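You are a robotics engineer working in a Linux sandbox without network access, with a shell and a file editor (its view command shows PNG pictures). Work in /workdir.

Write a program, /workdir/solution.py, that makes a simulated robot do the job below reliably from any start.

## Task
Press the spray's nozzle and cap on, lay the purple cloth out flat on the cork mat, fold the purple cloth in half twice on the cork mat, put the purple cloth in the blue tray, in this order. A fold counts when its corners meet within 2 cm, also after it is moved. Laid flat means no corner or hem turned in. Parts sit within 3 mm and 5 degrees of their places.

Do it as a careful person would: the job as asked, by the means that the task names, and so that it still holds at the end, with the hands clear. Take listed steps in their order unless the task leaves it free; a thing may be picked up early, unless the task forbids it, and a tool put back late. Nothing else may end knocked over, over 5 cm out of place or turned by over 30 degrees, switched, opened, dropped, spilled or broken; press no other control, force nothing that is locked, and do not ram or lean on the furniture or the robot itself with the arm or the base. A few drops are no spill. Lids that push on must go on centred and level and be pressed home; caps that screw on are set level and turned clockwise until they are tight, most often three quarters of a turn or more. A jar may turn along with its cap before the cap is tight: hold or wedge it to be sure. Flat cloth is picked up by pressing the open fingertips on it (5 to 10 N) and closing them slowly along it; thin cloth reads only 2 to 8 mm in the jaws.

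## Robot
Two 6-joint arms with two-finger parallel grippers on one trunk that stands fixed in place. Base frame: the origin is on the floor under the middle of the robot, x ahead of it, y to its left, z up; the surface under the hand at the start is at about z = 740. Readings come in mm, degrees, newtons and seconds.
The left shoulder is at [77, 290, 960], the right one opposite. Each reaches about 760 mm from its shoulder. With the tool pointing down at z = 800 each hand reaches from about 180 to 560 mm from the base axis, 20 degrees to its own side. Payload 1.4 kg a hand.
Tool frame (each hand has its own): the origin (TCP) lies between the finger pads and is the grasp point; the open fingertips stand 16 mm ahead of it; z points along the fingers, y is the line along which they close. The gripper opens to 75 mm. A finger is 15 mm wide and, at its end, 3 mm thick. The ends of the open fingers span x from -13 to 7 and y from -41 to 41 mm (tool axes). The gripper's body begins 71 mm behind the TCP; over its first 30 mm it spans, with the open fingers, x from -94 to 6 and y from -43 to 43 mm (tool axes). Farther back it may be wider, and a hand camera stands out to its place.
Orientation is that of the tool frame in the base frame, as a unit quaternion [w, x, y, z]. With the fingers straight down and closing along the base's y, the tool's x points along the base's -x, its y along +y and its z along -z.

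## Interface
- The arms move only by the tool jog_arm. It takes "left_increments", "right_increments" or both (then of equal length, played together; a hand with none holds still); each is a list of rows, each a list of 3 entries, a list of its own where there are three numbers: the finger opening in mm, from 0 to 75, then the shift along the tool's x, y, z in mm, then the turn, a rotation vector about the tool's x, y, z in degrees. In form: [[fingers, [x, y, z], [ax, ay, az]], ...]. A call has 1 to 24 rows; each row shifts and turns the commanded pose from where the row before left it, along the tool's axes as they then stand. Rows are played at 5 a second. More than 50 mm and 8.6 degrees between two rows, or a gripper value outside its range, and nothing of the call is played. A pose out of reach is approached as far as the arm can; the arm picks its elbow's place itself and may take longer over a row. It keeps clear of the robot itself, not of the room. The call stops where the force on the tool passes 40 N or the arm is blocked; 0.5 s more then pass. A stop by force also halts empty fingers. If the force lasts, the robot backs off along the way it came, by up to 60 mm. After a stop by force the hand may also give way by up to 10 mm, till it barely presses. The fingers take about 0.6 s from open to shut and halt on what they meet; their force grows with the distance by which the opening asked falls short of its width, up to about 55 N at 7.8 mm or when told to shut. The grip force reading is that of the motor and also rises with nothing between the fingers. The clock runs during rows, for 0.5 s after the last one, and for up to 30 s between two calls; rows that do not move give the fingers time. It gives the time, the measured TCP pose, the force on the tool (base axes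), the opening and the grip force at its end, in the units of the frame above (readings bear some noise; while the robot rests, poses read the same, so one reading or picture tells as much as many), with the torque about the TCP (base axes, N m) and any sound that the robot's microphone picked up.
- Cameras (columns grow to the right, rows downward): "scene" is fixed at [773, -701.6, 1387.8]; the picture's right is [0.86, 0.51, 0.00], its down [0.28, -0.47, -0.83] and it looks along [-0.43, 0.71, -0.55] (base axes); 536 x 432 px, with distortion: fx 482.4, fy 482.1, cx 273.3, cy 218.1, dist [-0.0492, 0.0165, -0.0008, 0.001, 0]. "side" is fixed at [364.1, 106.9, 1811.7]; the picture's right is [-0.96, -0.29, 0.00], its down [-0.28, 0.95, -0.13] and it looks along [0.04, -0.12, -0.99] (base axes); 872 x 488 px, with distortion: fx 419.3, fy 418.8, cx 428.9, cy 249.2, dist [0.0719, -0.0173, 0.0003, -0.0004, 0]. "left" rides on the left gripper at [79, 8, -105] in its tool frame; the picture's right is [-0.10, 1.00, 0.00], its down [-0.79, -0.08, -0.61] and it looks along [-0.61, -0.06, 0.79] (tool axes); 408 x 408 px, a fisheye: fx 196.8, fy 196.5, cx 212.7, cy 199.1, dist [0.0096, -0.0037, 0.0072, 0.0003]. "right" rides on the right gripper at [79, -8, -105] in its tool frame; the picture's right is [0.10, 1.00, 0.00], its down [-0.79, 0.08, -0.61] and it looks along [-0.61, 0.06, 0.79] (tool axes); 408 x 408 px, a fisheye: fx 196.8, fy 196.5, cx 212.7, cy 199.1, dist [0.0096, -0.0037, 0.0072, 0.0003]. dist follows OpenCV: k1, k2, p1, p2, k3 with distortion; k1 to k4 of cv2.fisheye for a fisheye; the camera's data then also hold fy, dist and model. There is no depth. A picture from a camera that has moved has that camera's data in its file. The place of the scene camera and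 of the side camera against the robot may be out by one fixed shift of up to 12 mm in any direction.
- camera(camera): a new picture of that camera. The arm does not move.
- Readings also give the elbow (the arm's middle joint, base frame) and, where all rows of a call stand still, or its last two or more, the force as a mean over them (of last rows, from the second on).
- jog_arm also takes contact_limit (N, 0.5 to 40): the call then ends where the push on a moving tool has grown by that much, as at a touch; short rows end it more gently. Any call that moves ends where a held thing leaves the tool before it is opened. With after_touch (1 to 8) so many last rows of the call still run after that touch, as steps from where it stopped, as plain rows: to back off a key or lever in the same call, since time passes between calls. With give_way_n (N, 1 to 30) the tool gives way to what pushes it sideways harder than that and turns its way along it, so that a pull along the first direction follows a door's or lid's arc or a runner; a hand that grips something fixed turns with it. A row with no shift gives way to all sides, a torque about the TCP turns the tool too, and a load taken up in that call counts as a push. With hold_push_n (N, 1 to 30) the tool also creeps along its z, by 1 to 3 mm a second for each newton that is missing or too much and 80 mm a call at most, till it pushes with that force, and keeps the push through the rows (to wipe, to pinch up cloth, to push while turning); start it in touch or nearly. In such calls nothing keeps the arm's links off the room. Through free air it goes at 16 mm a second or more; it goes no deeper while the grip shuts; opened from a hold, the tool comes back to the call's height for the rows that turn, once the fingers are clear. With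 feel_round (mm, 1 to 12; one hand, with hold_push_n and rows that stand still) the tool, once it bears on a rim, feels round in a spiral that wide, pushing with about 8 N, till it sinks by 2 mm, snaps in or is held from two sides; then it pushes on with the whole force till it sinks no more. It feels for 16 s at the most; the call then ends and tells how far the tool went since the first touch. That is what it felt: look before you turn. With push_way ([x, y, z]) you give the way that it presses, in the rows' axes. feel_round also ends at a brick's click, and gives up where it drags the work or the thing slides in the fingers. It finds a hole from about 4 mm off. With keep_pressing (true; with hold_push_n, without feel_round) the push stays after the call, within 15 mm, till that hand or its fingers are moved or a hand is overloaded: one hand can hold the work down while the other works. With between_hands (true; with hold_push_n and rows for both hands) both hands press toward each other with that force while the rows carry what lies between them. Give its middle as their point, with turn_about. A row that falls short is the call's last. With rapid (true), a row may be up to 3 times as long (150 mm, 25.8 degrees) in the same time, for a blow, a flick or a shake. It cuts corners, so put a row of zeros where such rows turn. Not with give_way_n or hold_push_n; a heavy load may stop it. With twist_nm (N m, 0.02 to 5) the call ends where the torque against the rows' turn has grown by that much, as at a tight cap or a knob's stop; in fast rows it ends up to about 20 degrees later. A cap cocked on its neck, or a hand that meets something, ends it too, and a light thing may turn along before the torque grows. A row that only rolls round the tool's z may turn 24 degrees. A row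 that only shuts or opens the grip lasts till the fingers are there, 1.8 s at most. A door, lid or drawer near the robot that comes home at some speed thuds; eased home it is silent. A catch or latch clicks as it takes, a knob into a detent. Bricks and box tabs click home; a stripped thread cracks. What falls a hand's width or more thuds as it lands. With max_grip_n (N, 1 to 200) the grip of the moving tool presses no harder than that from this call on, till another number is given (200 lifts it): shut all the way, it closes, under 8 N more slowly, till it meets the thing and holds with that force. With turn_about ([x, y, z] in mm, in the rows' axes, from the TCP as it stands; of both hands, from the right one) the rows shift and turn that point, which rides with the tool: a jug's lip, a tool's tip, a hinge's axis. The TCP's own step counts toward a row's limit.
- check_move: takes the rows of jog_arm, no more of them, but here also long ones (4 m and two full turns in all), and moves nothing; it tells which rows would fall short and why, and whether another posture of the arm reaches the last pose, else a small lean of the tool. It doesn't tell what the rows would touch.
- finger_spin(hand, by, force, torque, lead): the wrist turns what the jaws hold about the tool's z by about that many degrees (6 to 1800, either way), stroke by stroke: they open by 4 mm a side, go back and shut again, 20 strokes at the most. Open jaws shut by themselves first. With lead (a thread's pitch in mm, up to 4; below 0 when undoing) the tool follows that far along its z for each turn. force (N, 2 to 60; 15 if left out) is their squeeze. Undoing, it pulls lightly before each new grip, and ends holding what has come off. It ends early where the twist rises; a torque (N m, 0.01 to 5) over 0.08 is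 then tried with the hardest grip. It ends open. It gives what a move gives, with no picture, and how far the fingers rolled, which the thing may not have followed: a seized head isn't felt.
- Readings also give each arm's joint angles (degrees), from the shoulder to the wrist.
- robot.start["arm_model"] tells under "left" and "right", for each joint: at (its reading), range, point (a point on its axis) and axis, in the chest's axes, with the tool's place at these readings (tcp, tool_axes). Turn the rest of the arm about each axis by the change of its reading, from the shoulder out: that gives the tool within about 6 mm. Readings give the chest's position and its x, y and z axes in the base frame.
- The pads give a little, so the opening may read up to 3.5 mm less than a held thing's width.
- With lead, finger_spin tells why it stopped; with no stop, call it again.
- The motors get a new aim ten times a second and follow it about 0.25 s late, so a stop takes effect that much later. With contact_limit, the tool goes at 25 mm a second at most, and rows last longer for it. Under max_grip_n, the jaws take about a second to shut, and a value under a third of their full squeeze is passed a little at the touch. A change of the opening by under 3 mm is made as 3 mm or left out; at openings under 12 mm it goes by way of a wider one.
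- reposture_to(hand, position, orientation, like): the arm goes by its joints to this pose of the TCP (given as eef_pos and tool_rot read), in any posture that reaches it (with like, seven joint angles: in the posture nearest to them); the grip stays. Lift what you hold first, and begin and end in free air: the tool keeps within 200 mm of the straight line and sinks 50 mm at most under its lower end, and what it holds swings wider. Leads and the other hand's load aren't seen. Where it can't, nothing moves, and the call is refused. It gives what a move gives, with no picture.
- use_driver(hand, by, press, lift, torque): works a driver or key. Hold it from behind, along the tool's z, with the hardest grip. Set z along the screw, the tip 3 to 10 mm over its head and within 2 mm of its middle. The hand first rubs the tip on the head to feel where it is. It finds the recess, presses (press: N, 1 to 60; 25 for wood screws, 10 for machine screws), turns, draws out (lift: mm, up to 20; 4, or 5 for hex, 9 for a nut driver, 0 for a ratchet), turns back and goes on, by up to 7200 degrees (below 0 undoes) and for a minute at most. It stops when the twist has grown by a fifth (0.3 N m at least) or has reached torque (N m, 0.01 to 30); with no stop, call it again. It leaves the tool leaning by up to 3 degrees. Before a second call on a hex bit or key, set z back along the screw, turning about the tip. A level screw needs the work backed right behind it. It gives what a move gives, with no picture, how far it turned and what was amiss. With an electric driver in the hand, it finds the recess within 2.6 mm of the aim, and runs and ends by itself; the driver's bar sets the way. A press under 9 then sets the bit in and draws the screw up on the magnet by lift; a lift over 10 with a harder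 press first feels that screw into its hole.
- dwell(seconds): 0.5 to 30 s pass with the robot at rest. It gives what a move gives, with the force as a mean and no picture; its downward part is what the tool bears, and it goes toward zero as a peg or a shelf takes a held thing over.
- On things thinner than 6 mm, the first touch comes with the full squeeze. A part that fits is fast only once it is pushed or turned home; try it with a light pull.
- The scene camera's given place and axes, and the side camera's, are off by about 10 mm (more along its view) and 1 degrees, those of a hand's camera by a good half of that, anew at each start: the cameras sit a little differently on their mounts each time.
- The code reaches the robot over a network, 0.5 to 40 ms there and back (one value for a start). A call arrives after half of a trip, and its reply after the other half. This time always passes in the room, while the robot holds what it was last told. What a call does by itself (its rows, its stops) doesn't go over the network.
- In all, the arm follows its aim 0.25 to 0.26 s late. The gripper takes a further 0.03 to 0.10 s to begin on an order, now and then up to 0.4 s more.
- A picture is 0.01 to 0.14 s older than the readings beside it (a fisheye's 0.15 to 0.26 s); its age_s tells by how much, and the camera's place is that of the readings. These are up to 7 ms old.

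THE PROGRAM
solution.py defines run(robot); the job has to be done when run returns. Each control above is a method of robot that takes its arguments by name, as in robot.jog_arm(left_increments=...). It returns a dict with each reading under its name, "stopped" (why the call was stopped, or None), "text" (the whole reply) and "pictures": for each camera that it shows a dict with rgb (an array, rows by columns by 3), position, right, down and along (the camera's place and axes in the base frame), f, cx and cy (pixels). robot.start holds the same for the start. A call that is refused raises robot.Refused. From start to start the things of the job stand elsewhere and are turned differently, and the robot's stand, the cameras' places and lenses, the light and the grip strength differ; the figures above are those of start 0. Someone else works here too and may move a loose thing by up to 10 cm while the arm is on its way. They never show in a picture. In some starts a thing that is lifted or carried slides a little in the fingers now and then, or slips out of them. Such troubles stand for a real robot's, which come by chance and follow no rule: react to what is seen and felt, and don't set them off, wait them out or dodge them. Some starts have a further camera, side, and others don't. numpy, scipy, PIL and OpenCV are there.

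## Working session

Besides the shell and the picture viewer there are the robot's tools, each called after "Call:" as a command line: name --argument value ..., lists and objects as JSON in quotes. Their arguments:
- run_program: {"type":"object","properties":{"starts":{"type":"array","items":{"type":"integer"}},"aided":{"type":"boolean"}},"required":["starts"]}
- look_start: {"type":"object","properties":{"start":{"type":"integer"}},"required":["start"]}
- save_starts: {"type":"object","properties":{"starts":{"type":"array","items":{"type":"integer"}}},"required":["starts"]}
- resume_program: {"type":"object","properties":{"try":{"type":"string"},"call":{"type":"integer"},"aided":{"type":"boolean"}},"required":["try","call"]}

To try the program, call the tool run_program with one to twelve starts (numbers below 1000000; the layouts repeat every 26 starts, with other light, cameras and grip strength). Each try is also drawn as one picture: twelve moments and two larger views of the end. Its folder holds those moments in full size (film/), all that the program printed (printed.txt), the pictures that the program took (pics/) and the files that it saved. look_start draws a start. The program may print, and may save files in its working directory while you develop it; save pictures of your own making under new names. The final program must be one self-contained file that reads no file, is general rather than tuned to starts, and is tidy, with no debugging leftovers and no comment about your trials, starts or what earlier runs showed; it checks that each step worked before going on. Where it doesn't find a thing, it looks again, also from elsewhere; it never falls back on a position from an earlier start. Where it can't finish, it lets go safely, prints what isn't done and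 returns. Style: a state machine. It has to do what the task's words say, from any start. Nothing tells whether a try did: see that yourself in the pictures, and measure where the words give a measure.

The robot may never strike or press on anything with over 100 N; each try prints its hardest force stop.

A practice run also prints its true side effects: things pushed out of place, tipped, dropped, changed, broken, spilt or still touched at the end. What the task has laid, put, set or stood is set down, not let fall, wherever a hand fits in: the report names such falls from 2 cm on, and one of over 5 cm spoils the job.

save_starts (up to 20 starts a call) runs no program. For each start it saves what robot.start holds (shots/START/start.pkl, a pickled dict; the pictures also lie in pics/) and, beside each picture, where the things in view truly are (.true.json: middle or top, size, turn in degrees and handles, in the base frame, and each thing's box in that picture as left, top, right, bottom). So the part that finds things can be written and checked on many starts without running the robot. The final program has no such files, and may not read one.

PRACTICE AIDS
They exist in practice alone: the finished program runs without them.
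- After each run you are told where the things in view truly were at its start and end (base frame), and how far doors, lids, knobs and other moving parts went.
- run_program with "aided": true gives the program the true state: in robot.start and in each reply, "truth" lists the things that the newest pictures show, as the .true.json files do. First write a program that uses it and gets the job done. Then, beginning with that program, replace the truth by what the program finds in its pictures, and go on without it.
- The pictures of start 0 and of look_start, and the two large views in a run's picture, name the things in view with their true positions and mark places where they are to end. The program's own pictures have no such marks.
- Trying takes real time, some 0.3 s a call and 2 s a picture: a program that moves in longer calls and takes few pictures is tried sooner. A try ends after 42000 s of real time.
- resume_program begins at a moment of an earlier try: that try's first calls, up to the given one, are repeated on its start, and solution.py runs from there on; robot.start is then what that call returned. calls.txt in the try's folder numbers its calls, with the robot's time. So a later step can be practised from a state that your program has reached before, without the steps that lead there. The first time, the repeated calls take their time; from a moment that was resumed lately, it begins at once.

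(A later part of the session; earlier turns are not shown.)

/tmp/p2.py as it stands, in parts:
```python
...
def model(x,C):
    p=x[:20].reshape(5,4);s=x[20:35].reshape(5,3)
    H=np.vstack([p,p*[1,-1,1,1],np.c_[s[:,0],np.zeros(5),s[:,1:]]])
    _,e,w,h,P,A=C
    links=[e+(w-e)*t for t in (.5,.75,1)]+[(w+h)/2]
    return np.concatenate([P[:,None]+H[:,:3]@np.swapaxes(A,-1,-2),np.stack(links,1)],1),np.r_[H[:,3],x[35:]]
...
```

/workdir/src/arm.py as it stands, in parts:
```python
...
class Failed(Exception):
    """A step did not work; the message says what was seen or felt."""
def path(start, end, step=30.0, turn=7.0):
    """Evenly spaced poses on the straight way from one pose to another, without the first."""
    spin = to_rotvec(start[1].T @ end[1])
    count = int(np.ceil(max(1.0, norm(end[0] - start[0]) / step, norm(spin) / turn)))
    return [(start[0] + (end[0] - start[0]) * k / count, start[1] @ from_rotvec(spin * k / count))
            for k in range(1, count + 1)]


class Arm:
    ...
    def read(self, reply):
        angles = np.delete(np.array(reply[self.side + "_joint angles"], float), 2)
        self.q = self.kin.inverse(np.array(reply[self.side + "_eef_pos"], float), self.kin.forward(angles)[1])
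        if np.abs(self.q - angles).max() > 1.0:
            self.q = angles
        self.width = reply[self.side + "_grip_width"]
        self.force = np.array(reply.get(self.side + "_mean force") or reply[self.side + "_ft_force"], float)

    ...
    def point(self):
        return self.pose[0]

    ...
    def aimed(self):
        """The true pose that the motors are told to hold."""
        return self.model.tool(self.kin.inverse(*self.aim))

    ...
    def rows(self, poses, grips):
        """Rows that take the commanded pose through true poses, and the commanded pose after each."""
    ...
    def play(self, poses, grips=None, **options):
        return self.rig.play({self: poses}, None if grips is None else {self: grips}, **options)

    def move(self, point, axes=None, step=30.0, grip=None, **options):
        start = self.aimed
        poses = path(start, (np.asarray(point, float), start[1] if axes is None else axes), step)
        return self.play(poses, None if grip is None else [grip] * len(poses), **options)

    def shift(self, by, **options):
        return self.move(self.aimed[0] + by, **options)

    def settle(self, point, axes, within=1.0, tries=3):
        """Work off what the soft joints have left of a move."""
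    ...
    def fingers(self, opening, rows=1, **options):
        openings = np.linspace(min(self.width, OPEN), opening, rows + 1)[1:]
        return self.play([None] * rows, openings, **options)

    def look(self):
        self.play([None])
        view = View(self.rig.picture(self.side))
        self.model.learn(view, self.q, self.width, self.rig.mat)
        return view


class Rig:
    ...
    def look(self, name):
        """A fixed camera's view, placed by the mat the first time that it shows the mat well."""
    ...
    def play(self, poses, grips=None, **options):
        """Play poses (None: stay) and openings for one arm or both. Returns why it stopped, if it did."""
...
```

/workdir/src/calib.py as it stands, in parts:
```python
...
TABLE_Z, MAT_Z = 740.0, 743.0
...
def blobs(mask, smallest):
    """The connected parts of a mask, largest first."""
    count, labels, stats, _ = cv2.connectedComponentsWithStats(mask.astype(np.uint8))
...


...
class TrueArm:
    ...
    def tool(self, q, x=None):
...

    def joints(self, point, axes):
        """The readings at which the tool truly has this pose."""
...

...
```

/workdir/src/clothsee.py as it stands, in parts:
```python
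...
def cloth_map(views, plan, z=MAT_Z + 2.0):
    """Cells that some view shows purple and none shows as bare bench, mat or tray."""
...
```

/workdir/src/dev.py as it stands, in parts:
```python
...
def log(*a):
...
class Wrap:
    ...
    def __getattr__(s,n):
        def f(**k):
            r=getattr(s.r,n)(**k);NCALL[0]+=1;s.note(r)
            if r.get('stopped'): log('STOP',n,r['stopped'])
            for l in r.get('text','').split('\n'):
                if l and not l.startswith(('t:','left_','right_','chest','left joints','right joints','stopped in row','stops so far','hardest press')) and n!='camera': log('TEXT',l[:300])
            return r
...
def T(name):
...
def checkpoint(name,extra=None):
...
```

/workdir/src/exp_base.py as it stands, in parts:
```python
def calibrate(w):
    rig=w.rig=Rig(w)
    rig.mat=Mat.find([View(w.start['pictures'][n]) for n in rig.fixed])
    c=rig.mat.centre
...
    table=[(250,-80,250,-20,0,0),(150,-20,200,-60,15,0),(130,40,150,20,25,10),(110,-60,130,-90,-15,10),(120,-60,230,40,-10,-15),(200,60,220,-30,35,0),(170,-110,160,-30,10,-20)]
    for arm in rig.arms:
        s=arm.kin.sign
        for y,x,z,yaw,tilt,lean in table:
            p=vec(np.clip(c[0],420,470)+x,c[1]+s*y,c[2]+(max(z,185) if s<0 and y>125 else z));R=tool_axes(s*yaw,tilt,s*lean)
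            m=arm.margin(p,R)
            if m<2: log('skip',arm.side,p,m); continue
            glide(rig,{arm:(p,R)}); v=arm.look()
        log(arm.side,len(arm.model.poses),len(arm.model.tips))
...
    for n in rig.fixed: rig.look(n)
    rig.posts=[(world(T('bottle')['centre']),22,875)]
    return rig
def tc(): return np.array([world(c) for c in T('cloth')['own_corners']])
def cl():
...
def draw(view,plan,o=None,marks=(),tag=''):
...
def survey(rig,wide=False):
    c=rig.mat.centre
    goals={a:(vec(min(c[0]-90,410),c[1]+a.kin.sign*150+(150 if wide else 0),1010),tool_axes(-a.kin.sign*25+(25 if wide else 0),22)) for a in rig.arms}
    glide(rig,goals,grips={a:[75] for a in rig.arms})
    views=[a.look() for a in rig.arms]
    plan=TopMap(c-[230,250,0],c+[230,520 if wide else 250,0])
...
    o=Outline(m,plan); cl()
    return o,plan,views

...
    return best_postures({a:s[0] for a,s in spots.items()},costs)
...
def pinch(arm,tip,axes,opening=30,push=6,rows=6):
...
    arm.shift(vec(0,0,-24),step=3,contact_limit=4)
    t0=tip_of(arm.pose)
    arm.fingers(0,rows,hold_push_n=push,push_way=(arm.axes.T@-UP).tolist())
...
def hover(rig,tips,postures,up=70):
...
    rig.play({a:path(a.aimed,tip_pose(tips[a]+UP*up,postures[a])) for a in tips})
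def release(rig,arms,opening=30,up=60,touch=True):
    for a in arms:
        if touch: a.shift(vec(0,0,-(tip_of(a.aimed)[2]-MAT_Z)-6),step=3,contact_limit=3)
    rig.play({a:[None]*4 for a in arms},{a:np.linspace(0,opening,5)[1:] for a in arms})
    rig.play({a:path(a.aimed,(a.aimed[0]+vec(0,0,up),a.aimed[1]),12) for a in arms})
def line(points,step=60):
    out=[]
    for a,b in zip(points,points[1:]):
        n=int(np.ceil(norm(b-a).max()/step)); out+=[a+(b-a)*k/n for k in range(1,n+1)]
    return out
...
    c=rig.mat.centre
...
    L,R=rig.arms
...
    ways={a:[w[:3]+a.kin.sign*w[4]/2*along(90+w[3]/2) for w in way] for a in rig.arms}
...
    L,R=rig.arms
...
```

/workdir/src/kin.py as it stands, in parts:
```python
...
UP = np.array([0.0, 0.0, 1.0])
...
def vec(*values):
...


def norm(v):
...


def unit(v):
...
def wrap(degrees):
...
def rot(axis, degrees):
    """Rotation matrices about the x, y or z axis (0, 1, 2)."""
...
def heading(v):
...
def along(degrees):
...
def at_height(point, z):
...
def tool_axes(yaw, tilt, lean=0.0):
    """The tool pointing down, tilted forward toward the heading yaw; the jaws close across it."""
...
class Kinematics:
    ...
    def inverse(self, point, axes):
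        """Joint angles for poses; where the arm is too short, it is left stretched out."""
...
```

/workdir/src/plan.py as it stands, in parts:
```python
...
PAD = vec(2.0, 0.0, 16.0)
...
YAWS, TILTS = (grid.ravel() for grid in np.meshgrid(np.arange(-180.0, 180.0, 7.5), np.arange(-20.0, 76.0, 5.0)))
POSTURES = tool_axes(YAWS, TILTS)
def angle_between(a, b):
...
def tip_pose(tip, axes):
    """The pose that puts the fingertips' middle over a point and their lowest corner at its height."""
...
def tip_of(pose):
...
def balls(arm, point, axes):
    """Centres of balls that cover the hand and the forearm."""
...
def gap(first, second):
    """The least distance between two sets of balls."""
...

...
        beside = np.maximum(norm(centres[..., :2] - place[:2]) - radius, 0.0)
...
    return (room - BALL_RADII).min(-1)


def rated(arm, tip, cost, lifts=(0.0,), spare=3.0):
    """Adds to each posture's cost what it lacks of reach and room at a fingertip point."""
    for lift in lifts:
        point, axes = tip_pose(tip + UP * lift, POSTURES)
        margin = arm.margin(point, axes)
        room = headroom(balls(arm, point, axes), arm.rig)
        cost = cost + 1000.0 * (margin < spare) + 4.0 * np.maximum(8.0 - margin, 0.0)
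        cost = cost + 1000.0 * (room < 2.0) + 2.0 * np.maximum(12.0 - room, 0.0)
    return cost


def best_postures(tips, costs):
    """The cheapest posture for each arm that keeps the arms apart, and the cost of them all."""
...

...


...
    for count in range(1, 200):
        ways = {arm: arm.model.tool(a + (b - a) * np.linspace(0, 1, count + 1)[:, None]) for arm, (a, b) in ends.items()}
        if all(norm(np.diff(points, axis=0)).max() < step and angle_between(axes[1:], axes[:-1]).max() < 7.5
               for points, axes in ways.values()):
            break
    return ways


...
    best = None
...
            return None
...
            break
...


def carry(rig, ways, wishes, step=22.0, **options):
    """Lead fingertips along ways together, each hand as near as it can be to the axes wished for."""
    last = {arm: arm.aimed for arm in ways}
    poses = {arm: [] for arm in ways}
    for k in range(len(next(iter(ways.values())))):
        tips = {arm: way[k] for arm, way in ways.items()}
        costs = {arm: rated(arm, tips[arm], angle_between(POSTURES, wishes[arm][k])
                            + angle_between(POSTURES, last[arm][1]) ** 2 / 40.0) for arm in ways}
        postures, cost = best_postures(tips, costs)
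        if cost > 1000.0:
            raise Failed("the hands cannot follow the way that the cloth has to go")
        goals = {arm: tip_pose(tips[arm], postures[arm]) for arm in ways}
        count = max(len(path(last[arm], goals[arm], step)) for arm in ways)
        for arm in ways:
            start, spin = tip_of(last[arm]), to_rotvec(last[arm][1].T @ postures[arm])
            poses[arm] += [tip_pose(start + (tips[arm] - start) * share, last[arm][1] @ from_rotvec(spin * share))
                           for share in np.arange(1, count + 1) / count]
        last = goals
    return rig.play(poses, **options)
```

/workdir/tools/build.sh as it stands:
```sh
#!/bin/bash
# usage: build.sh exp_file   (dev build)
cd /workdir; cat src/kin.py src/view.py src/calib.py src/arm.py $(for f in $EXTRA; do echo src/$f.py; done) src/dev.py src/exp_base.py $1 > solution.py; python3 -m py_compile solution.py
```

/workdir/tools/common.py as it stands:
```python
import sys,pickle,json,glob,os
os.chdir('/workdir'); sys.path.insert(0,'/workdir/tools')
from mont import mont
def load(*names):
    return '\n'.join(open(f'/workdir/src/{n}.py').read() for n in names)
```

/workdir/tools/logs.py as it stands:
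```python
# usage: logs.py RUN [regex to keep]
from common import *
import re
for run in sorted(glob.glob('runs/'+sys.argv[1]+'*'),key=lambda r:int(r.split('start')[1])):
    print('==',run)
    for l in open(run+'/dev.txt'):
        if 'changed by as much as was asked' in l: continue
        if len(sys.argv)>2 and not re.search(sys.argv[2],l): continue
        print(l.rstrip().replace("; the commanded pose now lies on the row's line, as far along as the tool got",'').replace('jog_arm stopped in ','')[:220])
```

View /workdir/view/a.png

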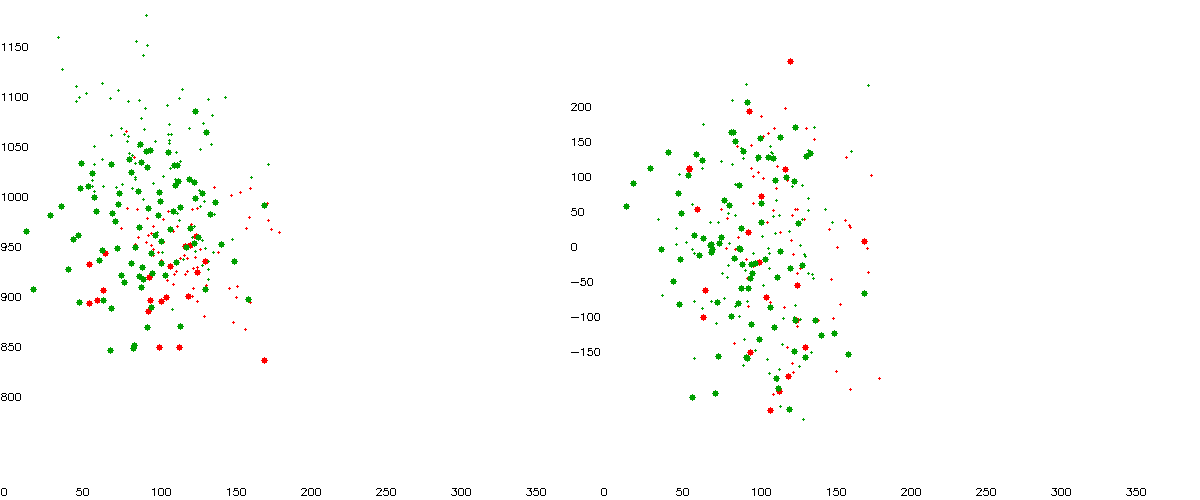

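```bash
cd /workdir
python3 - <<'E'
s=open('/workdir/src/plan.py').read()
a=s.index('HAND_BALLS =');b=s.index('YAWS, TILTS')
s=s[:a]+'''HAND_BALLS = np.array([[-14, 20, -25, 14], [-40, 22, -55, 20], [-76, 34, -90, 22], [-20, 34, -90, 22],
                       [-26, 72, -118, 18], [-66, 58, -118, 18]], float)
HAND_BALLS = np.vstack([HAND_BALLS, HAND_BALLS * [1, -1, 1, 1],
                        [[-44, 0, -150, 48], [-52, 0, -200, 64], [40, 0, -135, 14], [80, 0, -104, 22]]])
BALL_RADII = np.concatenate([HAND_BALLS[:, 3], [40.0, 36.0, 36.0, 36.0, 50.0, 62.0]])
CHEST_X, CHEST_TOP, WALL_Y = 150.0, 960.0, 480.0
'''+s[b:]
a=s.index('def headroom');b=s.index('def rated')
s=s[:a]+'''def headroom(centres, rig):
    """The least distance of balls from the bench, the wall, the chest and upright posts (place, radius, top)."""
    x, y, z = np.moveaxis(centres, -1, 0)
    chest = np.hypot(np.maximum(x - CHEST_X, 0.0), np.maximum(z - CHEST_TOP, 0.0))
    room = np.minimum(np.minimum(z - MAT_Z, rig.mat.centre[1] + WALL_Y - y), chest)
    for place, radius, top in rig.posts:
        beside = np.maximum(norm(centres[..., :2] - place[:2]) - radius, 0.0)
        room = np.minimum(room, np.hypot(beside, np.maximum(z - top, 0.0)))
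    return (room - BALL_RADII).min(-1)


'''+s[b:]
s=s.replace("arm.rig.posts)","arm.rig)")
a=s.index('def glide');b=s.index('def carry')
s=s[:a]+'''def home(arm):
    """A pose at the arm's own side, clear of the work."""
    return vec(300.0, 250.0 * arm.kin.sign, 1030.0), tool_axes(-10.0 * arm.kin.sign, 5.0)


def joint_ways(ends, step=35.0):
    """Poses for each arm between two sets of joint angles, in equal numbers of rows."""
    for count in range(1, 200):
        ways = {arm: arm.model.tool(a + (b - a) * np.linspace(0, 1, count + 1)[:, None]) for arm, (a, b) in ends.items()}
        if all(norm(np.diff(points, axis=0)).max() < step and angle_between(axes[1:], axes[:-1]).max() < 7.5
               for points, axes in ways.values()):
            break
    return ways


def glide(rig, goals, grips=None):
    """Move hands through free air by their joints, by the shortest route that keeps them clear."""
    now = {arm: arm.kin.inverse(*arm.aim) for arm in rig.arms}
    end = {arm: arm.model.joints(*goals[arm]) if arm in goals else now[arm] for arm in rig.arms}
    rest = {arm: arm.model.joints(*home(arm)) for arm in rig.arms}
    stops = {arm: [(now[arm], now[arm]), (end[arm], end[arm]), (now[arm], end[arm])]
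             + [(rest[arm], rest[arm]), (rest[arm], end[arm]), (now[arm], rest[arm])] * (arm in goals) for arm in rig.arms}
    routes = [[now, end]] + [[now, *({rig.left: a, rig.right: b} for a, b in zip(left, right)), end]
                             for left in stops[rig.left] for right in stops[rig.right]]
    best = None
    for route in sorted(routes, key=lambda r: sum(max(np.abs(a[arm] - b[arm]).max() for arm in a) for a, b in zip(r, r[1:]))):
        legs = [joint_ways({arm: (a[arm], b[arm]) for arm in a}) for a, b in zip(route, route[1:])
                if any(a[arm] is not b[arm] for arm in a)]
        if not legs:
            return None
        ways = {arm: [np.concatenate([leg[arm][k][1:] for leg in legs]) for k in (0, 1)] for arm in rig.arms}
        covers = [balls(arm, *ways[arm]) for arm in rig.arms]
        room = np.min([gap(*covers) - 10.0] + [headroom(cover, rig) for arm, cover in zip(rig.arms, covers) if arm in goals], 0)
        lack = min(15.0, room[0], room[-1]) - 1.0 - room.min()
        if best is None or lack < best[0]:
            best = lack, ways
        if lack <= 0.0:
            break
    if best[0] > 15.0:
        raise Failed("there is no clear way for the arms")
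    return rig.play({arm: list(zip(*best[1][arm])) for arm in goals}, grips)


'''+s[b:]
open('/workdir/src/plan.py','w').write(s)
s=open('/workdir/src/dev.py').read()
s=s.replace("'stopped in row')","'stopped in row','stops so far','hardest press')")
open('/workdir/src/dev.py','w').write(s)
s=open('/workdir/src/exp_base.py').read()
s=s.replace("62500","84100").replace("        glide(rig,{arm:(vec(290,s*300,1020),tool_axes(0,0))})","        glide(rig,{arm:home(arm)})")
s=s.replace("    c=rig.mat.centre\n    table=","    c=rig.mat.centre\n    glide(rig,{a:home(a) for a in rig.arms})\n    table=")
s=s.replace("m=blobs(cloth_map(views,plan),500)[0]","m=blobs(cv2.morphologyEx(cloth_map(views,plan).astype(np.uint8),cv2.MORPH_CLOSE,cv2.getStructuringElement(2,(13,13))),500)[0]")
s=s[:s.index('def pinch_cost')]+'''
def jaw_cost(jaw,weight):
    return np.abs(wrap(2*(YAWS+90-heading(jaw))))/2*weight
def plan_pinch(spots,weight=0.3):
    costs={a:rated(a,p,jaw_cost(jaw,weight)+np.abs(TILTS-10)*0.9+0.15*np.abs(wrap(YAWS-heading(p-a.kin.base))),(0,70)) for a,(p,jaw) in spots.items()}
    return best_postures({a:s[0] for a,s in spots.items()},costs)
def yt(A): return int(heading(-A[:,0])),int(round(np.degrees(np.arcsin(-A[2,0]))))
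def pinch(arm,tip,axes,opening=30,push=6,rows=6):
    aim=tip-at_height(axes[:,2],0)*7
    arm.move(*tip_pose(aim+UP*12,axes),step=15,grip=opening)
    arm.settle(*tip_pose(aim+UP*12,axes),within=1.5,tries=1)
    arm.shift(vec(0,0,-24),step=3,contact_limit=4)
    t0=tip_of(arm.pose)
    arm.fingers(0,rows,hold_push_n=push,push_way=(arm.axes.T@-UP).tolist())
    log('pinch',arm.side,yt(axes),'off',t0-tip,tip_of(arm.pose)-tip,'w',arm.width)
def hover(rig,tips,postures,up=70):
    glide(rig,{a:tip_pose(tips[a]+UP*(up+40),postures[a]) for a in tips})
    rig.play({a:path(a.aimed,tip_pose(tips[a]+UP*up,postures[a])) for a in tips})
def release(rig,arms,opening=30,up=60,touch=True):
    for a in arms:
        if touch: a.shift(vec(0,0,-(tip_of(a.aimed)[2]-MAT_Z)-6),step=3,contact_limit=3)
    rig.play({a:[None]*4 for a in arms},{a:np.linspace(0,opening,5)[1:] for a in arms})
    rig.play({a:path(a.aimed,(a.aimed[0]+vec(0,0,up),a.aimed[1]),12) for a in arms})
def line(points,step=60):
    out=[]
    for a,b in zip(points,points[1:]):
        n=int(np.ceil(norm(b-a).max()/step)); out+=[a+(b-a)*k/n for k in range(1,n+1)]
    return out
def place(rig):
    c=rig.mat.centre
    return vec(np.clip(450,c[0]-22,c[0]+22),np.clip(0,c[1]-25,c[1]+25),MAT_Z)
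def both(rig,stages,step=22):
    """stages: (middle, turn from the y axis, span)"""
    L,R=rig.arms
    pl,pr=tip_of(L.aimed),tip_of(R.aimed); a0=wrap(heading(pl-pr)-90)
    way=line([np.r_[p,a*2,s] for p,a,s in [((pl+pr)/2,a0,norm((pl-pr)[:2]))]+stages])
    ways={a:[w[:3]+a.kin.sign*w[4]/2*along(90+w[3]/2) for w in way] for a in rig.arms}
    wishes={a:[rot(2,w[3]/2-a.turn0)@a.axes0 for w in way] for a in rig.arms}
    carry(rig,ways,wishes,step)
def held(rig):
    L,R=rig.arms
    pl,pr=tip_of(L.pose),tip_of(R.pose); a0=wrap(heading(pl-pr)-90)
    for a in rig.arms: a.turn0,a.axes0=a0,a.axes
    return (pl+pr)/2,a0,norm((pl-pr)[:2])
def spread(rig,body,span=None,hang=285):
    L,R=rig.arms; mid,a0,d=held(rig); span=span or d
    s=-np.sign((body-mid)@along(a0)); c=place(rig)
    xe=c[0]+s*130; xs=np.clip(xe-s*390,235,720); D=abs(xe-xs)-305
    P=lambda x,z: vec(x,c[1],MAT_Z+z)
    both(rig,[(at_height(mid,MAT_Z+110),a0,d),(P(np.clip(mid[0],350,550),hang+20),0,span),(P(xs,hang+25),0,span)],30)
    rig.play({L:[None]*5}); log('hang'); cl()
    both(rig,[(P(xs+s*70,hang-45),0,span),(P(xs+s*(70+max(D,0)),hang-45),0,span),(P(xe-s*25,25),0,span),(P(xe,12),0,span)])
    log('spread',d,span,a0,s,'w',L.width,R.width)
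def first(rig):
    L,R=rig.arms; c=rig.mat.centre
    o,plan,views=survey(rig,True)
    k=min(o.corners,key=lambda k:k.point[1])
    tip=k.point+unit(o.centre-k.point)*22
    glide(rig,{R:home(R)})
    P,cost=plan_pinch({L:(tip,np.cross(UP,k.inward))}); hover(rig,{L:tip},P,90)
    pinch(L,tip,P[L],50)
    x=min(c[0],450)
    way=line([tip,tip+UP*120,vec(x,c[1]+290,MAT_Z+330),vec(x,c[1]-50,MAT_Z+40),vec(x,c[1]-130,MAT_Z+16)])
    carry(rig,{L:way},{L:[tool_axes(-45,15)]*len(way)})
    log('first w',L.width)
    release(rig,[L])
def take(rig,pair,opening=34,weight=0.3,push=6):
    L,R=rig.arms; best=None
    for a,b in (pair,pair[::-1]):
        spots={L:a,R:b}
        P,cost=plan_pinch(spots,weight); cost+=0.5*abs(wrap(heading(a[0]-b[0])-90))
        if best is None or cost<best[0]: best=cost,P,{arm:s[0] for arm,s in spots.items()}
    cost,P,tips=best; log('take cost',cost)
    hover(rig,tips,P)
    for a in rig.arms: a.look()
    for a in rig.arms: pinch(a,tips[a],P[a],opening,push)
    return min(L.width,R.width)>0.5
def rect(o):
    (cx,cy),(w,h),ang=cv2.minAreaRect(o.points[:,:2].astype(np.float32))
    if abs(wrap(2*ang))>90: ang,w,h=ang-90,h,w
    return vec(cx,cy,MAT_Z),wrap(2*ang)/2,w,h
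def fold1(rig,o):
    L,R=rig.arms; c,ang,w,h=rect(o); log('rect',c,ang,w,h)
    take(rig,[(c+s*along(ang+90)*(h/2-16),along(ang)) for s in (1,-1)],50,3.0)
    mid,a0,d=held(rig); c=place(rig); P=lambda x,z: vec(x,c[1],MAT_Z+z); xe=c[0]-90
    both(rig,[(mid+UP*140,a0,d),(P(xe+210,150),0,d)],15); rig.play({L:[None]*5}); log('hang');cl()
    both(rig,[(P(xe+160,105),0,d),(P(xe+110,100),0,d),(P(xe+20,20),0,d),(P(xe,10),0,d)],15)
    release(rig,[L,R],24)
def fold2(rig,o):
    L,R=rig.arms; c,ang,w,h=rect(o); log('rect',c,ang,w,h)
    glide(rig,{R:home(R)})
    P,cost=plan_pinch({L:(c,along(ang+90))},3.0); hover(rig,{L:c},P); L.look(); pinch(L,c,P[L],66,9,10)
    A=L.axes; go=lambda *w: carry(rig,{L:line([tip_of(L.aimed),*w])},{L:[A]*20},15)
    u=along(ang+90)
    go(c+UP*140,c+UP*150-u*110); L.play([None]*5); log('hang');cl(); rig.look('scene')
    go(c+UP*105-u*60,c+UP*100-u*10,c+UP*22+u*80,c+UP*12+u*100)
    release(rig,[L],24)
'''
open('/workdir/src/exp_base.py','w').write(s)
E
cat > /tmp/e.py <<'E'
def choose(o):
    C=tc(); lab=[]
    for k in o.corners:
        d=norm((C-k.point)[:,:2]); lab.append(int(d.argmin()) if d.min()<18 and np.sort(d)[1]>35 else -1)
    best=None
    for i,a in enumerate(o.corners):
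        for j,b in enumerate(o.corners[:i]):
            d=norm(a.point-b.point); s=-abs(d-280)*.6+60*(lab[i]>=0)+60*(lab[j]>=0)
            if lab[i]>=0 and lab[j]>=0: s+=200 if (lab[i]-lab[j])%2 else -300
            s-=0.03*(a.point[0]+b.point[0])/2+0.3*abs(wrap(2*(heading(a.point-b.point)-90)))/2
            if d<160: s-=500
            if best is None or s>best[0]: best=s,(a,b),(lab[i],lab[j])
    log('choose',best[0],best[2]); return best[1],min(best[2])>=0
def experiment(w,rig,extra):
    rig=calibrate(w); L,R=rig.arms
    first(rig)
    for n in range(5):
        o,plan,views=survey(rig)
        ks,sure=choose(o); draw(views[0],plan,o,[k.point for k in ks],f's{n}')
        checkpoint(f's{n}')
        if T('cloth')['lies_open']>0.93: break
        if n==4: return
        if take(rig,[(k.point+k.inward*24,np.cross(UP,k.inward)) for k in ks]): spread(rig,o.centre,254 if sure else None)
        release(rig,[L,R])
    for f in (fold1,fold2):
        f(rig,o); o,plan,views=survey(rig); draw(views[0],plan,o,[],f.__name__); checkpoint(f.__name__)
E
EXTRA="plan clothsee" tools/build.sh /tmp/e.py
```

```text
(no output)
```

Call:
run_program --starts '[0,1,2,3,4,5]' --aided true

```text
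start 0: the program ran to its end; ended at 310 s after 184 calls; force stops 0; side effects: none; picture: runs/013_start0/film.png
truly, at the start (base frame, mm): screen spray bottle middle [486.0, -245.0, 797.0], turned -74.0 degrees; black spray nozzle middle [389.0, -268.0, 748.0], turned 77.0 degrees; teal spray cap middle [341.0, -250.0, 753.0], turned 71.0 degrees; purple cloth middle [371.0, 322.0, 759.0], its own corners [[451.0, 321.0, 743.0], [423.0, 248.0, 741.0], [302.0, 335.0, 741.0], [381.0, 419.0, 741.0]], 24% lying open; cork mat top [438.0, -20.0, 743.0], turned -90.0 degrees; blue tray top [633.0, 310.0, 744.0], turned -90.0 degrees; new display middle [391.0, -406.0, 755.0], turned -90.0 degrees; cracked display middle [458.0, -557.0, 775.0], turned -90.0 degrees; blue keypad cover middle [458.0, -583.0, 777.0], turned -90.0 degrees; small parts board middle [463.0, -406.0, 746.0], turned -90.0 degrees; red scrap tray middle [463.0, -751.0, 752.0], turned -90.0 degrees
truly, at the end (base frame, mm): screen spray bottle middle [486.0, -245.0, 797.0], turned -74.0 degrees; black spray nozzle middle [389.0, -268.0, 748.0], turned 77.0 degrees; teal spray cap middle [341.0, -250.0, 753.0], turned 71.0 degrees; purple cloth middle [422.0, 13.0, 749.0], its own corners [[307.0, -141.0, 749.0], [568.0, -71.0, 746.0], [536.0, 24.0, 755.0], [316.0, 134.0, 752.0]], 62% lying open; cork mat top [438.0, -20.0, 743.0], turned -90.0 degrees; blue tray top [633.0, 310.0, 744.0], turned -90.0 degrees; new display middle [391.0, -406.0, 755.0], turned -90.0 degrees; small parts board middle [463.0, -406.0, 746.0], turned -90.0 degrees; blue tray middle [633.0, 310.0, 755.0], turned -90.0 degrees

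start 1: the program ran to its end; ended at 238 s after 167 calls; force stops 0; side effects: none; picture: runs/013_start1/film.png
truly, at the start (base frame, mm): screen spray bottle middle [488.0, -296.0, 797.0], turned 156.0 degrees; black spray nozzle middle [517.0, -355.0, 748.0], turned 59.0 degrees; teal spray cap middle [403.0, -334.0, 753.0], turned -171.0 degrees; purple cloth middle [458.0, 277.0, 761.0], its own corners [[535.0, 284.0, 752.0], [497.0, 222.0, 741.0], [389.0, 252.0, 741.0], [397.0, 376.0, 741.0]], 30% lying open; cork mat top [538.0, -70.0, 743.0], turned -90.0 degrees; blue tray top [733.0, 260.0, 744.0], turned -90.0 degrees; new display middle [491.0, -456.0, 755.0], turned -90.0 degrees; cracked display middle [558.0, -607.0, 775.0], turned -90.0 degrees; small parts board middle [563.0, -456.0, 746.0], turned -90.0 degrees; blue keypad cover middle [558.0, -633.0, 777.0], turned -90.0 degrees
truly, at the end (base frame, mm): screen spray bottle middle [488.0, -296.0, 797.0], turned 156.0 degrees; black spray nozzle middle [517.0, -355.0, 748.0], turned 59.0 degrees; teal spray cap middle [403.0, -334.0, 753.0], turned -171.0 degrees; purple cloth middle [495.0, -48.0, 746.0], its own corners [[363.0, 96.0, 761.0], [639.0, 92.0, 744.0], [626.0, -203.0, 744.0], [347.0, -178.0, 747.0]], 92% lying open; cork mat top [538.0, -70.0, 743.0], turned -90.0 degrees; blue tray top [733.0, 260.0, 744.0], turned -90.0 degrees; new display middle [491.0, -456.0, 755.0], turned -90.0 degrees; small parts board middle [563.0, -456.0, 746.0], turned -90.0 degrees

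start 2: the program ran to its end; ended at 306 s after 184 calls; force stops 0; side effects: none; picture: runs/013_start2/film.png
truly, at the start (base frame, mm): screen spray bottle middle [296.0, -282.0, 797.0], turned -51.0 degrees; black spray nozzle middle [410.0, -270.0, 748.0], turned 41.0 degrees; teal spray cap middle [606.0, -227.0, 753.0], turned -101.0 degrees; purple cloth middle [356.0, 263.0, 757.0], its own corners [[438.0, 274.0, 742.0], [401.0, 203.0, 741.0], [280.0, 263.0, 741.0], [301.0, 387.0, 741.0]], 32% lying open; cork mat top [388.0, -20.0, 743.0], turned -90.0 degrees; blue tray top [583.0, 310.0, 744.0], turned -90.0 degrees; new display middle [341.0, -406.0, 755.0], turned -90.0 degrees; cracked display middle [408.0, -557.0, 775.0], turned -90.0 degrees; blue keypad cover middle [408.0, -583.0, 777.0], turned -90.0 degrees; small parts board middle [413.0, -406.0, 746.0], turned -90.0 degrees; blue tray middle [583.0, 310.0, 755.0], turned -90.0 degrees; red scrap tray middle [413.0, -751.0, 752.0], turned -90.0 degrees; keypad cellphone leaflet middle [647.0, -583.0, 873.0], turned -90.0 degrees
truly, at the end (base frame, mm): screen spray bottle middle [296.0, -282.0, 797.0], turned -51.0 degrees; black spray nozzle middle [410.0, -270.0, 748.0], turned 41.0 degrees; teal spray cap middle [606.0, -227.0, 753.0], turned -101.0 degrees; purple cloth middle [391.0, -28.0, 749.0], its own corners [[260.0, 114.0, 746.0], [519.0, 96.0, 744.0], [511.0, -91.0, 745.0], [284.0, -143.0, 750.0]], 65% lying open; cork mat top [388.0, -20.0, 743.0], turned -90.0 degrees; blue tray top [583.0, 310.0, 744.0], turned -90.0 degrees; new display middle [341.0, -406.0, 755.0], turned -90.0 degrees; small parts board middle [413.0, -406.0, 746.0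], turned -90.0 degrees; blue tray middle [583.0, 310.0, 755.0], turned -90.0 degrees

start 3: the program ran to its end; ended at 299 s after 184 calls; force stops 0; side effects: none; picture: runs/013_start3/film.png
truly, at the start (base frame, mm): screen spray bottle middle [352.0, -407.0, 797.0], turned -98.0 degrees; black spray nozzle middle [435.0, -234.0, 748.0], turned -66.0 degrees; teal spray cap middle [425.0, -281.0, 753.0], turned -25.0 degrees; purple cloth middle [435.0, 336.0, 760.0], its own corners [[512.0, 374.0, 743.0], [502.0, 288.0, 742.0], [373.0, 289.0, 741.0], [401.0, 379.0, 793.0]], 24% lying open; cork mat top [488.0, -20.0, 743.0], turned -90.0 degrees; blue tray top [683.0, 310.0, 744.0], turned -90.0 degrees; new display middle [441.0, -406.0, 755.0], turned -90.0 degrees; cracked display middle [508.0, -557.0, 775.0], turned -90.0 degrees; blue keypad cover middle [508.0, -583.0, 777.0], turned -90.0 degrees; small parts board middle [513.0, -406.0, 746.0], turned -90.0 degrees
truly, at the end (base frame, mm): screen spray bottle middle [352.0, -407.0, 797.0], turned -98.0 degrees; black spray nozzle middle [435.0, -234.0, 748.0], turned -66.0 degrees; teal spray cap middle [425.0, -281.0, 753.0], turned -25.0 degrees; purple cloth middle [429.0, 3.0, 751.0], its own corners [[327.0, 143.0, 748.0], [306.0, -135.0, 745.0], [580.0, -96.0, 744.0], [533.0, 3.0, 746.0]], 62% lying open; cork mat top [488.0, -20.0, 743.0], turned -90.0 degrees; blue tray top [683.0, 310.0, 744.0], turned -90.0 degrees; new display middle [441.0, -406.0, 755.0], turned -90.0 degrees; small parts board middle [513.0, -406.0, 746.0], turned -90.0 degrees; blue tray middle [683.0, 310.0, 755.0], turned -90.0 degrees

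start 4: the program ran to its end; ended at 254 s after 168 calls; force stops 0; side effects: none; picture: runs/013_start4/film.png
truly, at the start (base frame, mm): screen spray bottle middle [515.0, -283.0, 797.0], turned 98.0 degrees; black spray nozzle middle [438.0, -335.0, 748.0], turned 107.0 degrees; teal spray cap middle [590.0, -305.0, 753.0], turned -175.0 degrees; purple cloth middle [493.0, 298.0, 759.0], its own corners [[562.0, 332.0, 746.0], [539.0, 253.0, 741.0], [437.0, 276.0, 741.0], [420.0, 395.0, 741.0]], 26% lying open; cork mat top [538.0, -70.0, 743.0], turned -90.0 degrees; blue tray top [733.0, 260.0, 744.0], turned -90.0 degrees
truly, at the end (base frame, mm): screen spray bottle middle [515.0, -283.0, 797.0], turned 98.0 degrees; black spray nozzle middle [438.0, -335.0, 748.0], turned 107.0 degrees; teal spray cap middle [590.0, -305.0, 753.0], turned -175.0 degrees; purple cloth middle [580.0, -79.0, 747.0], its own corners [[598.0, 109.0, 759.0], [418.0, -38.0, 745.0], [557.0, -198.0, 753.0], [531.0, -161.0, 745.0]], 59% lying open; cork mat top [538.0, -70.0, 743.0], turned -90.0 degrees; blue tray top [733.0, 260.0, 744.0], turned -90.0 degrees; new display middle [491.0, -456.0, 755.0], turned -90.0 degrees; small parts board middle [563.0, -456.0, 746.0], turned -90.0 degrees; blue tray middle [733.0, 260.0, 755.0], turned -90.0 degrees

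start 5: the program ran to its end; ended at 293 s after 184 calls; force stops 0; side effects: none; picture: runs/013_start5/film.png
truly, at the start (base frame, mm): screen spray bottle middle [431.0, -272.0, 797.0], turned 127.0 degrees; black spray nozzle middle [368.0, -245.0, 748.0], turned -67.0 degrees; teal spray cap middle [328.0, -317.0, 753.0], turned 93.0 degrees; purple cloth middle [437.0, 316.0, 762.0], its own corners [[512.0, 361.0, 742.0], [512.0, 274.0, 741.0], [378.0, 270.0, 741.0], [401.0, 403.0, 741.0]], 26% lying open; cork mat top [488.0, -20.0, 743.0], turned -90.0 degrees; blue tray top [683.0, 310.0, 744.0], turned -90.0 degrees; new display middle [441.0, -406.0, 755.0], turned -90.0 degrees
truly, at the end (base frame, mm): screen spray bottle middle [431.0, -272.0, 797.0], turned 127.0 degrees; black spray nozzle middle [368.0, -245.0, 748.0], turned -67.0 degrees; teal spray cap middle [328.0, -317.0, 753.0], turned 93.0 degrees; purple cloth middle [526.0, -47.0, 750.0], its own corners [[587.0, 123.0, 745.0], [600.0, -155.0, 744.0], [347.0, -141.0, 758.0], [511.0, 33.0, 744.0]], 46% lying open; cork mat top [488.0, -20.0, 743.0], turned -90.0 degrees; blue tray top [683.0, 310.0, 744.0], turned -90.0 degrees; new display middle [441.0, -406.0, 755.0], turned -90.0 degrees; small parts board middle [513.0, -406.0, 746.0], turned -90.0 degrees; blue tray middle [683.0, 310.0, 755.0], turned -90.0 degrees
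```

```bash
cd /workdir; python3 tools/logs.py 013 'STOP|TEXT|pinch|spread|Error|Failed|rect|choose'; python3 tools/tops.py 013 7 280
```

```text
== runs/013_start0
[59] pinch left (-67, 10) off [2.  1.5 1.4] [11.6  2.8  0.4] w 3.6
[69] choose 40.74 (3, -1)
[80] pinch left (-90, 10) off [0.  1.4 0.4] [ 0.3  1.8 -0.4] w 2.3
[84] pinch right (22, 10) off [-1.1 -0.3  5.9] [0.1 2.2 6.4] w 7.4
[88] spread 252.86 252.86 -0.79 1.0 w 2.3 2.5
[97] choose 283.24 (3, 0)
[108] pinch left (7, 30) off [-0.2 -0.4  1.7] [4.5 0.4 0.2] w 7.6
[112] pinch right (0, 10) off [-0.5 -0.4  2.6] [-0.2 -0.6  1.9] w 2.1
[116] spread 236.57 254 -55.21 -1.0 w 7.2 1.9
[125] choose 303.7 (3, 0)
[136] pinch left (-67, 10) off [ 1.3 -0.2  0.4] [ 1.  -0.7 -0.5] w 8.9
[140] pinch right (45, 10) off [-0.7 -2.1  2.3] [-1.   0.1  1.7] w 2.3
[145] spread 228.39 254 -0.23 -1.0 w 8.6 2.3
[154] choose 302.69 (3, 0)
[165] pinch left (-52, 10) off [1.2 0.1 0.1] [ 1.8 -0.8 -0.3] w 2.5
[169] pinch right (45, 10) off [ 0.7 -0.3  2.2] [-1.5  2.4  1.6] w 2.3
[174] spread 225.41 254 1.11 -1.0 w 2.3 2.3
[183] choose 303.49 (3, 0)
== runs/013_start1
[55] pinch left (59, 10) off [ 0.8  0.4 -0.2] [ 4.2 -1.6 -0.5] w 3.0
[66] choose 246.1 (3, 0)
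[77] pinch left (-90, 35) off [-0.1  1.7  2.9] [ 3.5 -1.1  0.7] w 1.9
[81] pinch right (-7, 10) off [0.4 1.1 3.3] [1.5 1.3 1.5] w 1.6
[85] spread 167.34 254 -38.91 -1.0 w 1.9 1.6
[94] choose 303.95 (0, 3)
[105] pinch left (-45, 10) off [ 0.3 -0.7  2.7] [ 0.  -2.2  1.6] w 2.2
[109] pinch right (29, 10) off [1.5 0.5 1.6] [2.6 0.6 0.9] w 0.0
[118] choose 300.62 (0, 3)
[129] pinch left (-37, 10) off [-0.3 -0.   2.7] [ 0.2 -1.1  2. ] w 2.4
[133] pinch right (37, 10) off [0.3 0.5 2. ] [1.  1.2 1.3] w 0.0
[142] choose 304.39 (0, 3)
[153] pinch left (-37, 10) off [0.6 0.4 2.1] [ 0.1 -2.4  1.5] w 3.0
[157] pinch right (37, 10) off [-0.3  0.9  1.8] [2.5 2.  1.4] w 0.0
[166] choose 301.76 (0, 3)
== runs/013_start2
[59] pinch left (-82, 10) off [ 0.9  0.6 -1.4] [ 2.5  0.2 -1.6] w 3.8
[69] choose 229.69 (3, 0)
[81] STOP row 2 (left hand): the held thing left the tool; the commanded pose is now the measured one
[81] pinch left (-135, 20) off [2.7 1.5 1.5] [2.1 2.7 0.5] w 20.3
[85] pinch right (150, 0) off [ 0.5 -3.   4.5] [ 3.6 -0.2  3. ] w 1.7
[90] spread 148.49 254 -64.22 -1.0 w 2.3 1.7
[99] choose 293.05 (0, 3)
[110] pinch left (-37, 10) off [ 0.1  0.9 -0.1] [ 0.4 -0.2 -0.5] w 2.6
[114] pinch right (37, 10) off [ 0.1 -0.1  0.3] [ 0.8  1.2 -0.2] w 3.2
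[118] spread 219.34 254 -3.12 -1.0 w 2.6 3.2
[127] choose 288.77 (0, 3)
[138] pinch left (-45, 15) off [ 0.7 -0.4  0.7] [ 2.1 -2.   0.1] w 2.6
[142] pinch right (37, 10) off [-0.5 -1.2  0.2] [-0.1 -0.2 -0.3] w 3.5
[146] spread 209.99 254 -1.9 -1.0 w 2.6 3.2
[155] choose 295.45 (0, 3)
[166] pinch left (-59, 10) off [0.5 0.6 0. ] [ 0.3 -0.8 -0.1] w 2.9
[170] pinch right (29, 10) off [-0.4 -2.2  0.3] [ 0.2 -0.4  0.1] w 3.5
[174] spread 219.46 254 1.0 -1.0 w 2.9 3.5
[183] choose 289.76 (0, 3)
== runs/013_start3
[59] pinch left (67, 10) off [-1.9 -0.5 -1.8] [ 5.7 -1.8 -1.9] w 2.8
[70] choose 35.0 (0, -1)
[81] pinch left (7, 20) off [ 3.3 -2.2  1.8] [ 7.3 -4.   0.4] w 2.0
[85] pinch right (-45, 10) off [1.8 3.1 6.4] [1.6 4.5 3.5] w 5.9
[90] spread 245.93 245.93 -17.86 1.0 w 1.7 3.1
[99] choose 280.77 (1, 0)
[110] pinch left (7, 30) off [-1.1 -1.7  0.7] [ 3.2 -3.3 -0.4] w 1.7
[114] pinch right (-7, 10) off [-0.7  1.9  2.6] [-0.4  1.7  1.7] w 1.7
[118] spread 225.45 254 -49.21 -1.0 w 1.7 1.7
[127] choose 308.09 (0, 1)
[138] pinch left (-82, 10) off [-0.2  1.1 -0.3] [-12.4   0.7  -0.2] w 2.8
[142] pinch right (52, 10) off [ 0.1 -1.5  2.1] [ 0.9 -0.1  1.8] w 1.7
[147] spread 235.82 254 6.52 -1.0 w 2.8 1.7
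[156] choose 305.29 (0, 1)
[166] pinch left (-75, 10) off [ 0.8  1.8 -0.5] [ 0.2  1.4 -1. ] w 3.1
[170] pinch right (37, 10) off [-0.3  0.5  2.3] [1.3 1.1 1.6] w 1.4
[174] spread 238.31 254 -8.85 -1.0 w 3.1 1.4
[183] choose 306.62 (0, 1)
== runs/013_start4
[56] pinch left (59, 10) off [ 2.  -0.6 -0.1] [ 4.  -1.6 -0.7] w 3.1
[67] choose 33.89 (0, -1)
[78] pinch left (-52, 25) off [0.2 1.9 2.6] [ 1.5 -1.2  1.2] w 0.0
[82] pinch right (-44, 25) off [-2.4  2.9  2.7] [-2.9  1.1  1.9] w 6.0
[91] choose 24.39 (0, -1)
[102] pinch left (-52, 25) off [1.4 0.3 4.1] [0.7 0.8 0.4] w 0.0
[106] pinch right (75, 10) off [-1.4 -2.7  7. ] [-0.9 -3.8  5.1] w 2.6
[115] choose 34.34 (0, -1)
[126] pinch left (-52, 25) off [2.  1.  3.9] [ 2.8 -0.9  1.4] w 2.0
[130] pinch right (-37, 30) off [-0.4  2.8  4.3] [-1.   0.3  2.9] w 2.5
[134] spread 255.1 255.1 -14.83 1.0 w 2.0 2.4
[143] choose 25.2 (1, -1)
[154] pinch left (-29, 15) off [-0.5 -0.9  2.8] [2.1 0.1 1.5] w 1.4
[158] pinch right (0, 35) off [-0.8  1.1  2.3] [5.  0.1 0.5] w 2.5
[167] choose 267.74 (1, 0)
== runs/013_start5
[45] TEXT right hand out of reach, approached as far as the arm can: row 5 (row 5: joint 4 at its end (1 is at the shoulder); short by 6.0 mm and 1.0 degrees)
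[59] pinch left (59, 10) off [ 0.  -0.7 -0.4] [ 6.  -3.1 -0.7] w 2.6
[70] choose 42.0 (0, -1)
[81] pinch left (-90, 10) off [2.7 1.  2.3] [2.8 0.6 1.3] w 1.9
[85] pinch right (59, 10) off [ 1.1 -0.5  4. ] [ 1.4 -0.2  2.9] w 2.2
[89] spread 238.31 238.31 -7.68 -1.0 w 1.9 2.2
[98] choose 42.0 (0, -1)
[109] pinch left (-67, 10) off [ 0.9  0.4 -0.1] [ 0.4 -0.6 -0.6] w 2.6
[113] pinch right (29, 10) off [-2.   0.7  3.4] [-3.4  1.6  2.9] w 2.2
[118] spread 230.31 230.31 -2.79 -1.0 w 2.6 2.2
[127] choose 278.41 (0, 1)
[138] pinch left (-45, 10) off [-0.1  0.9  0. ] [-0.4  0.  -0.7] w 2.2
[142] pinch right (7, 20) off [-0.5  2.4  6.2] [1.3 6.2 5.3] w 3.0
[146] spread 205.31 254 53.77 1.0 w 2.2 3.0
[155] choose 289.76 (0, 1)
[166] pinch left (-37, 30) off [-2.1  0.3  0.8] [-1.3  0.5 -0.4] w 2.2
[170] pinch right (44, 35) off [ 0.4 -1.3 10.2] [1.3 2.  8.6] w 2.2
[174] spread 215.3 254 2.4 1.0 w 2.2 2.2
[183] choose 297.62 (0, 1)
```

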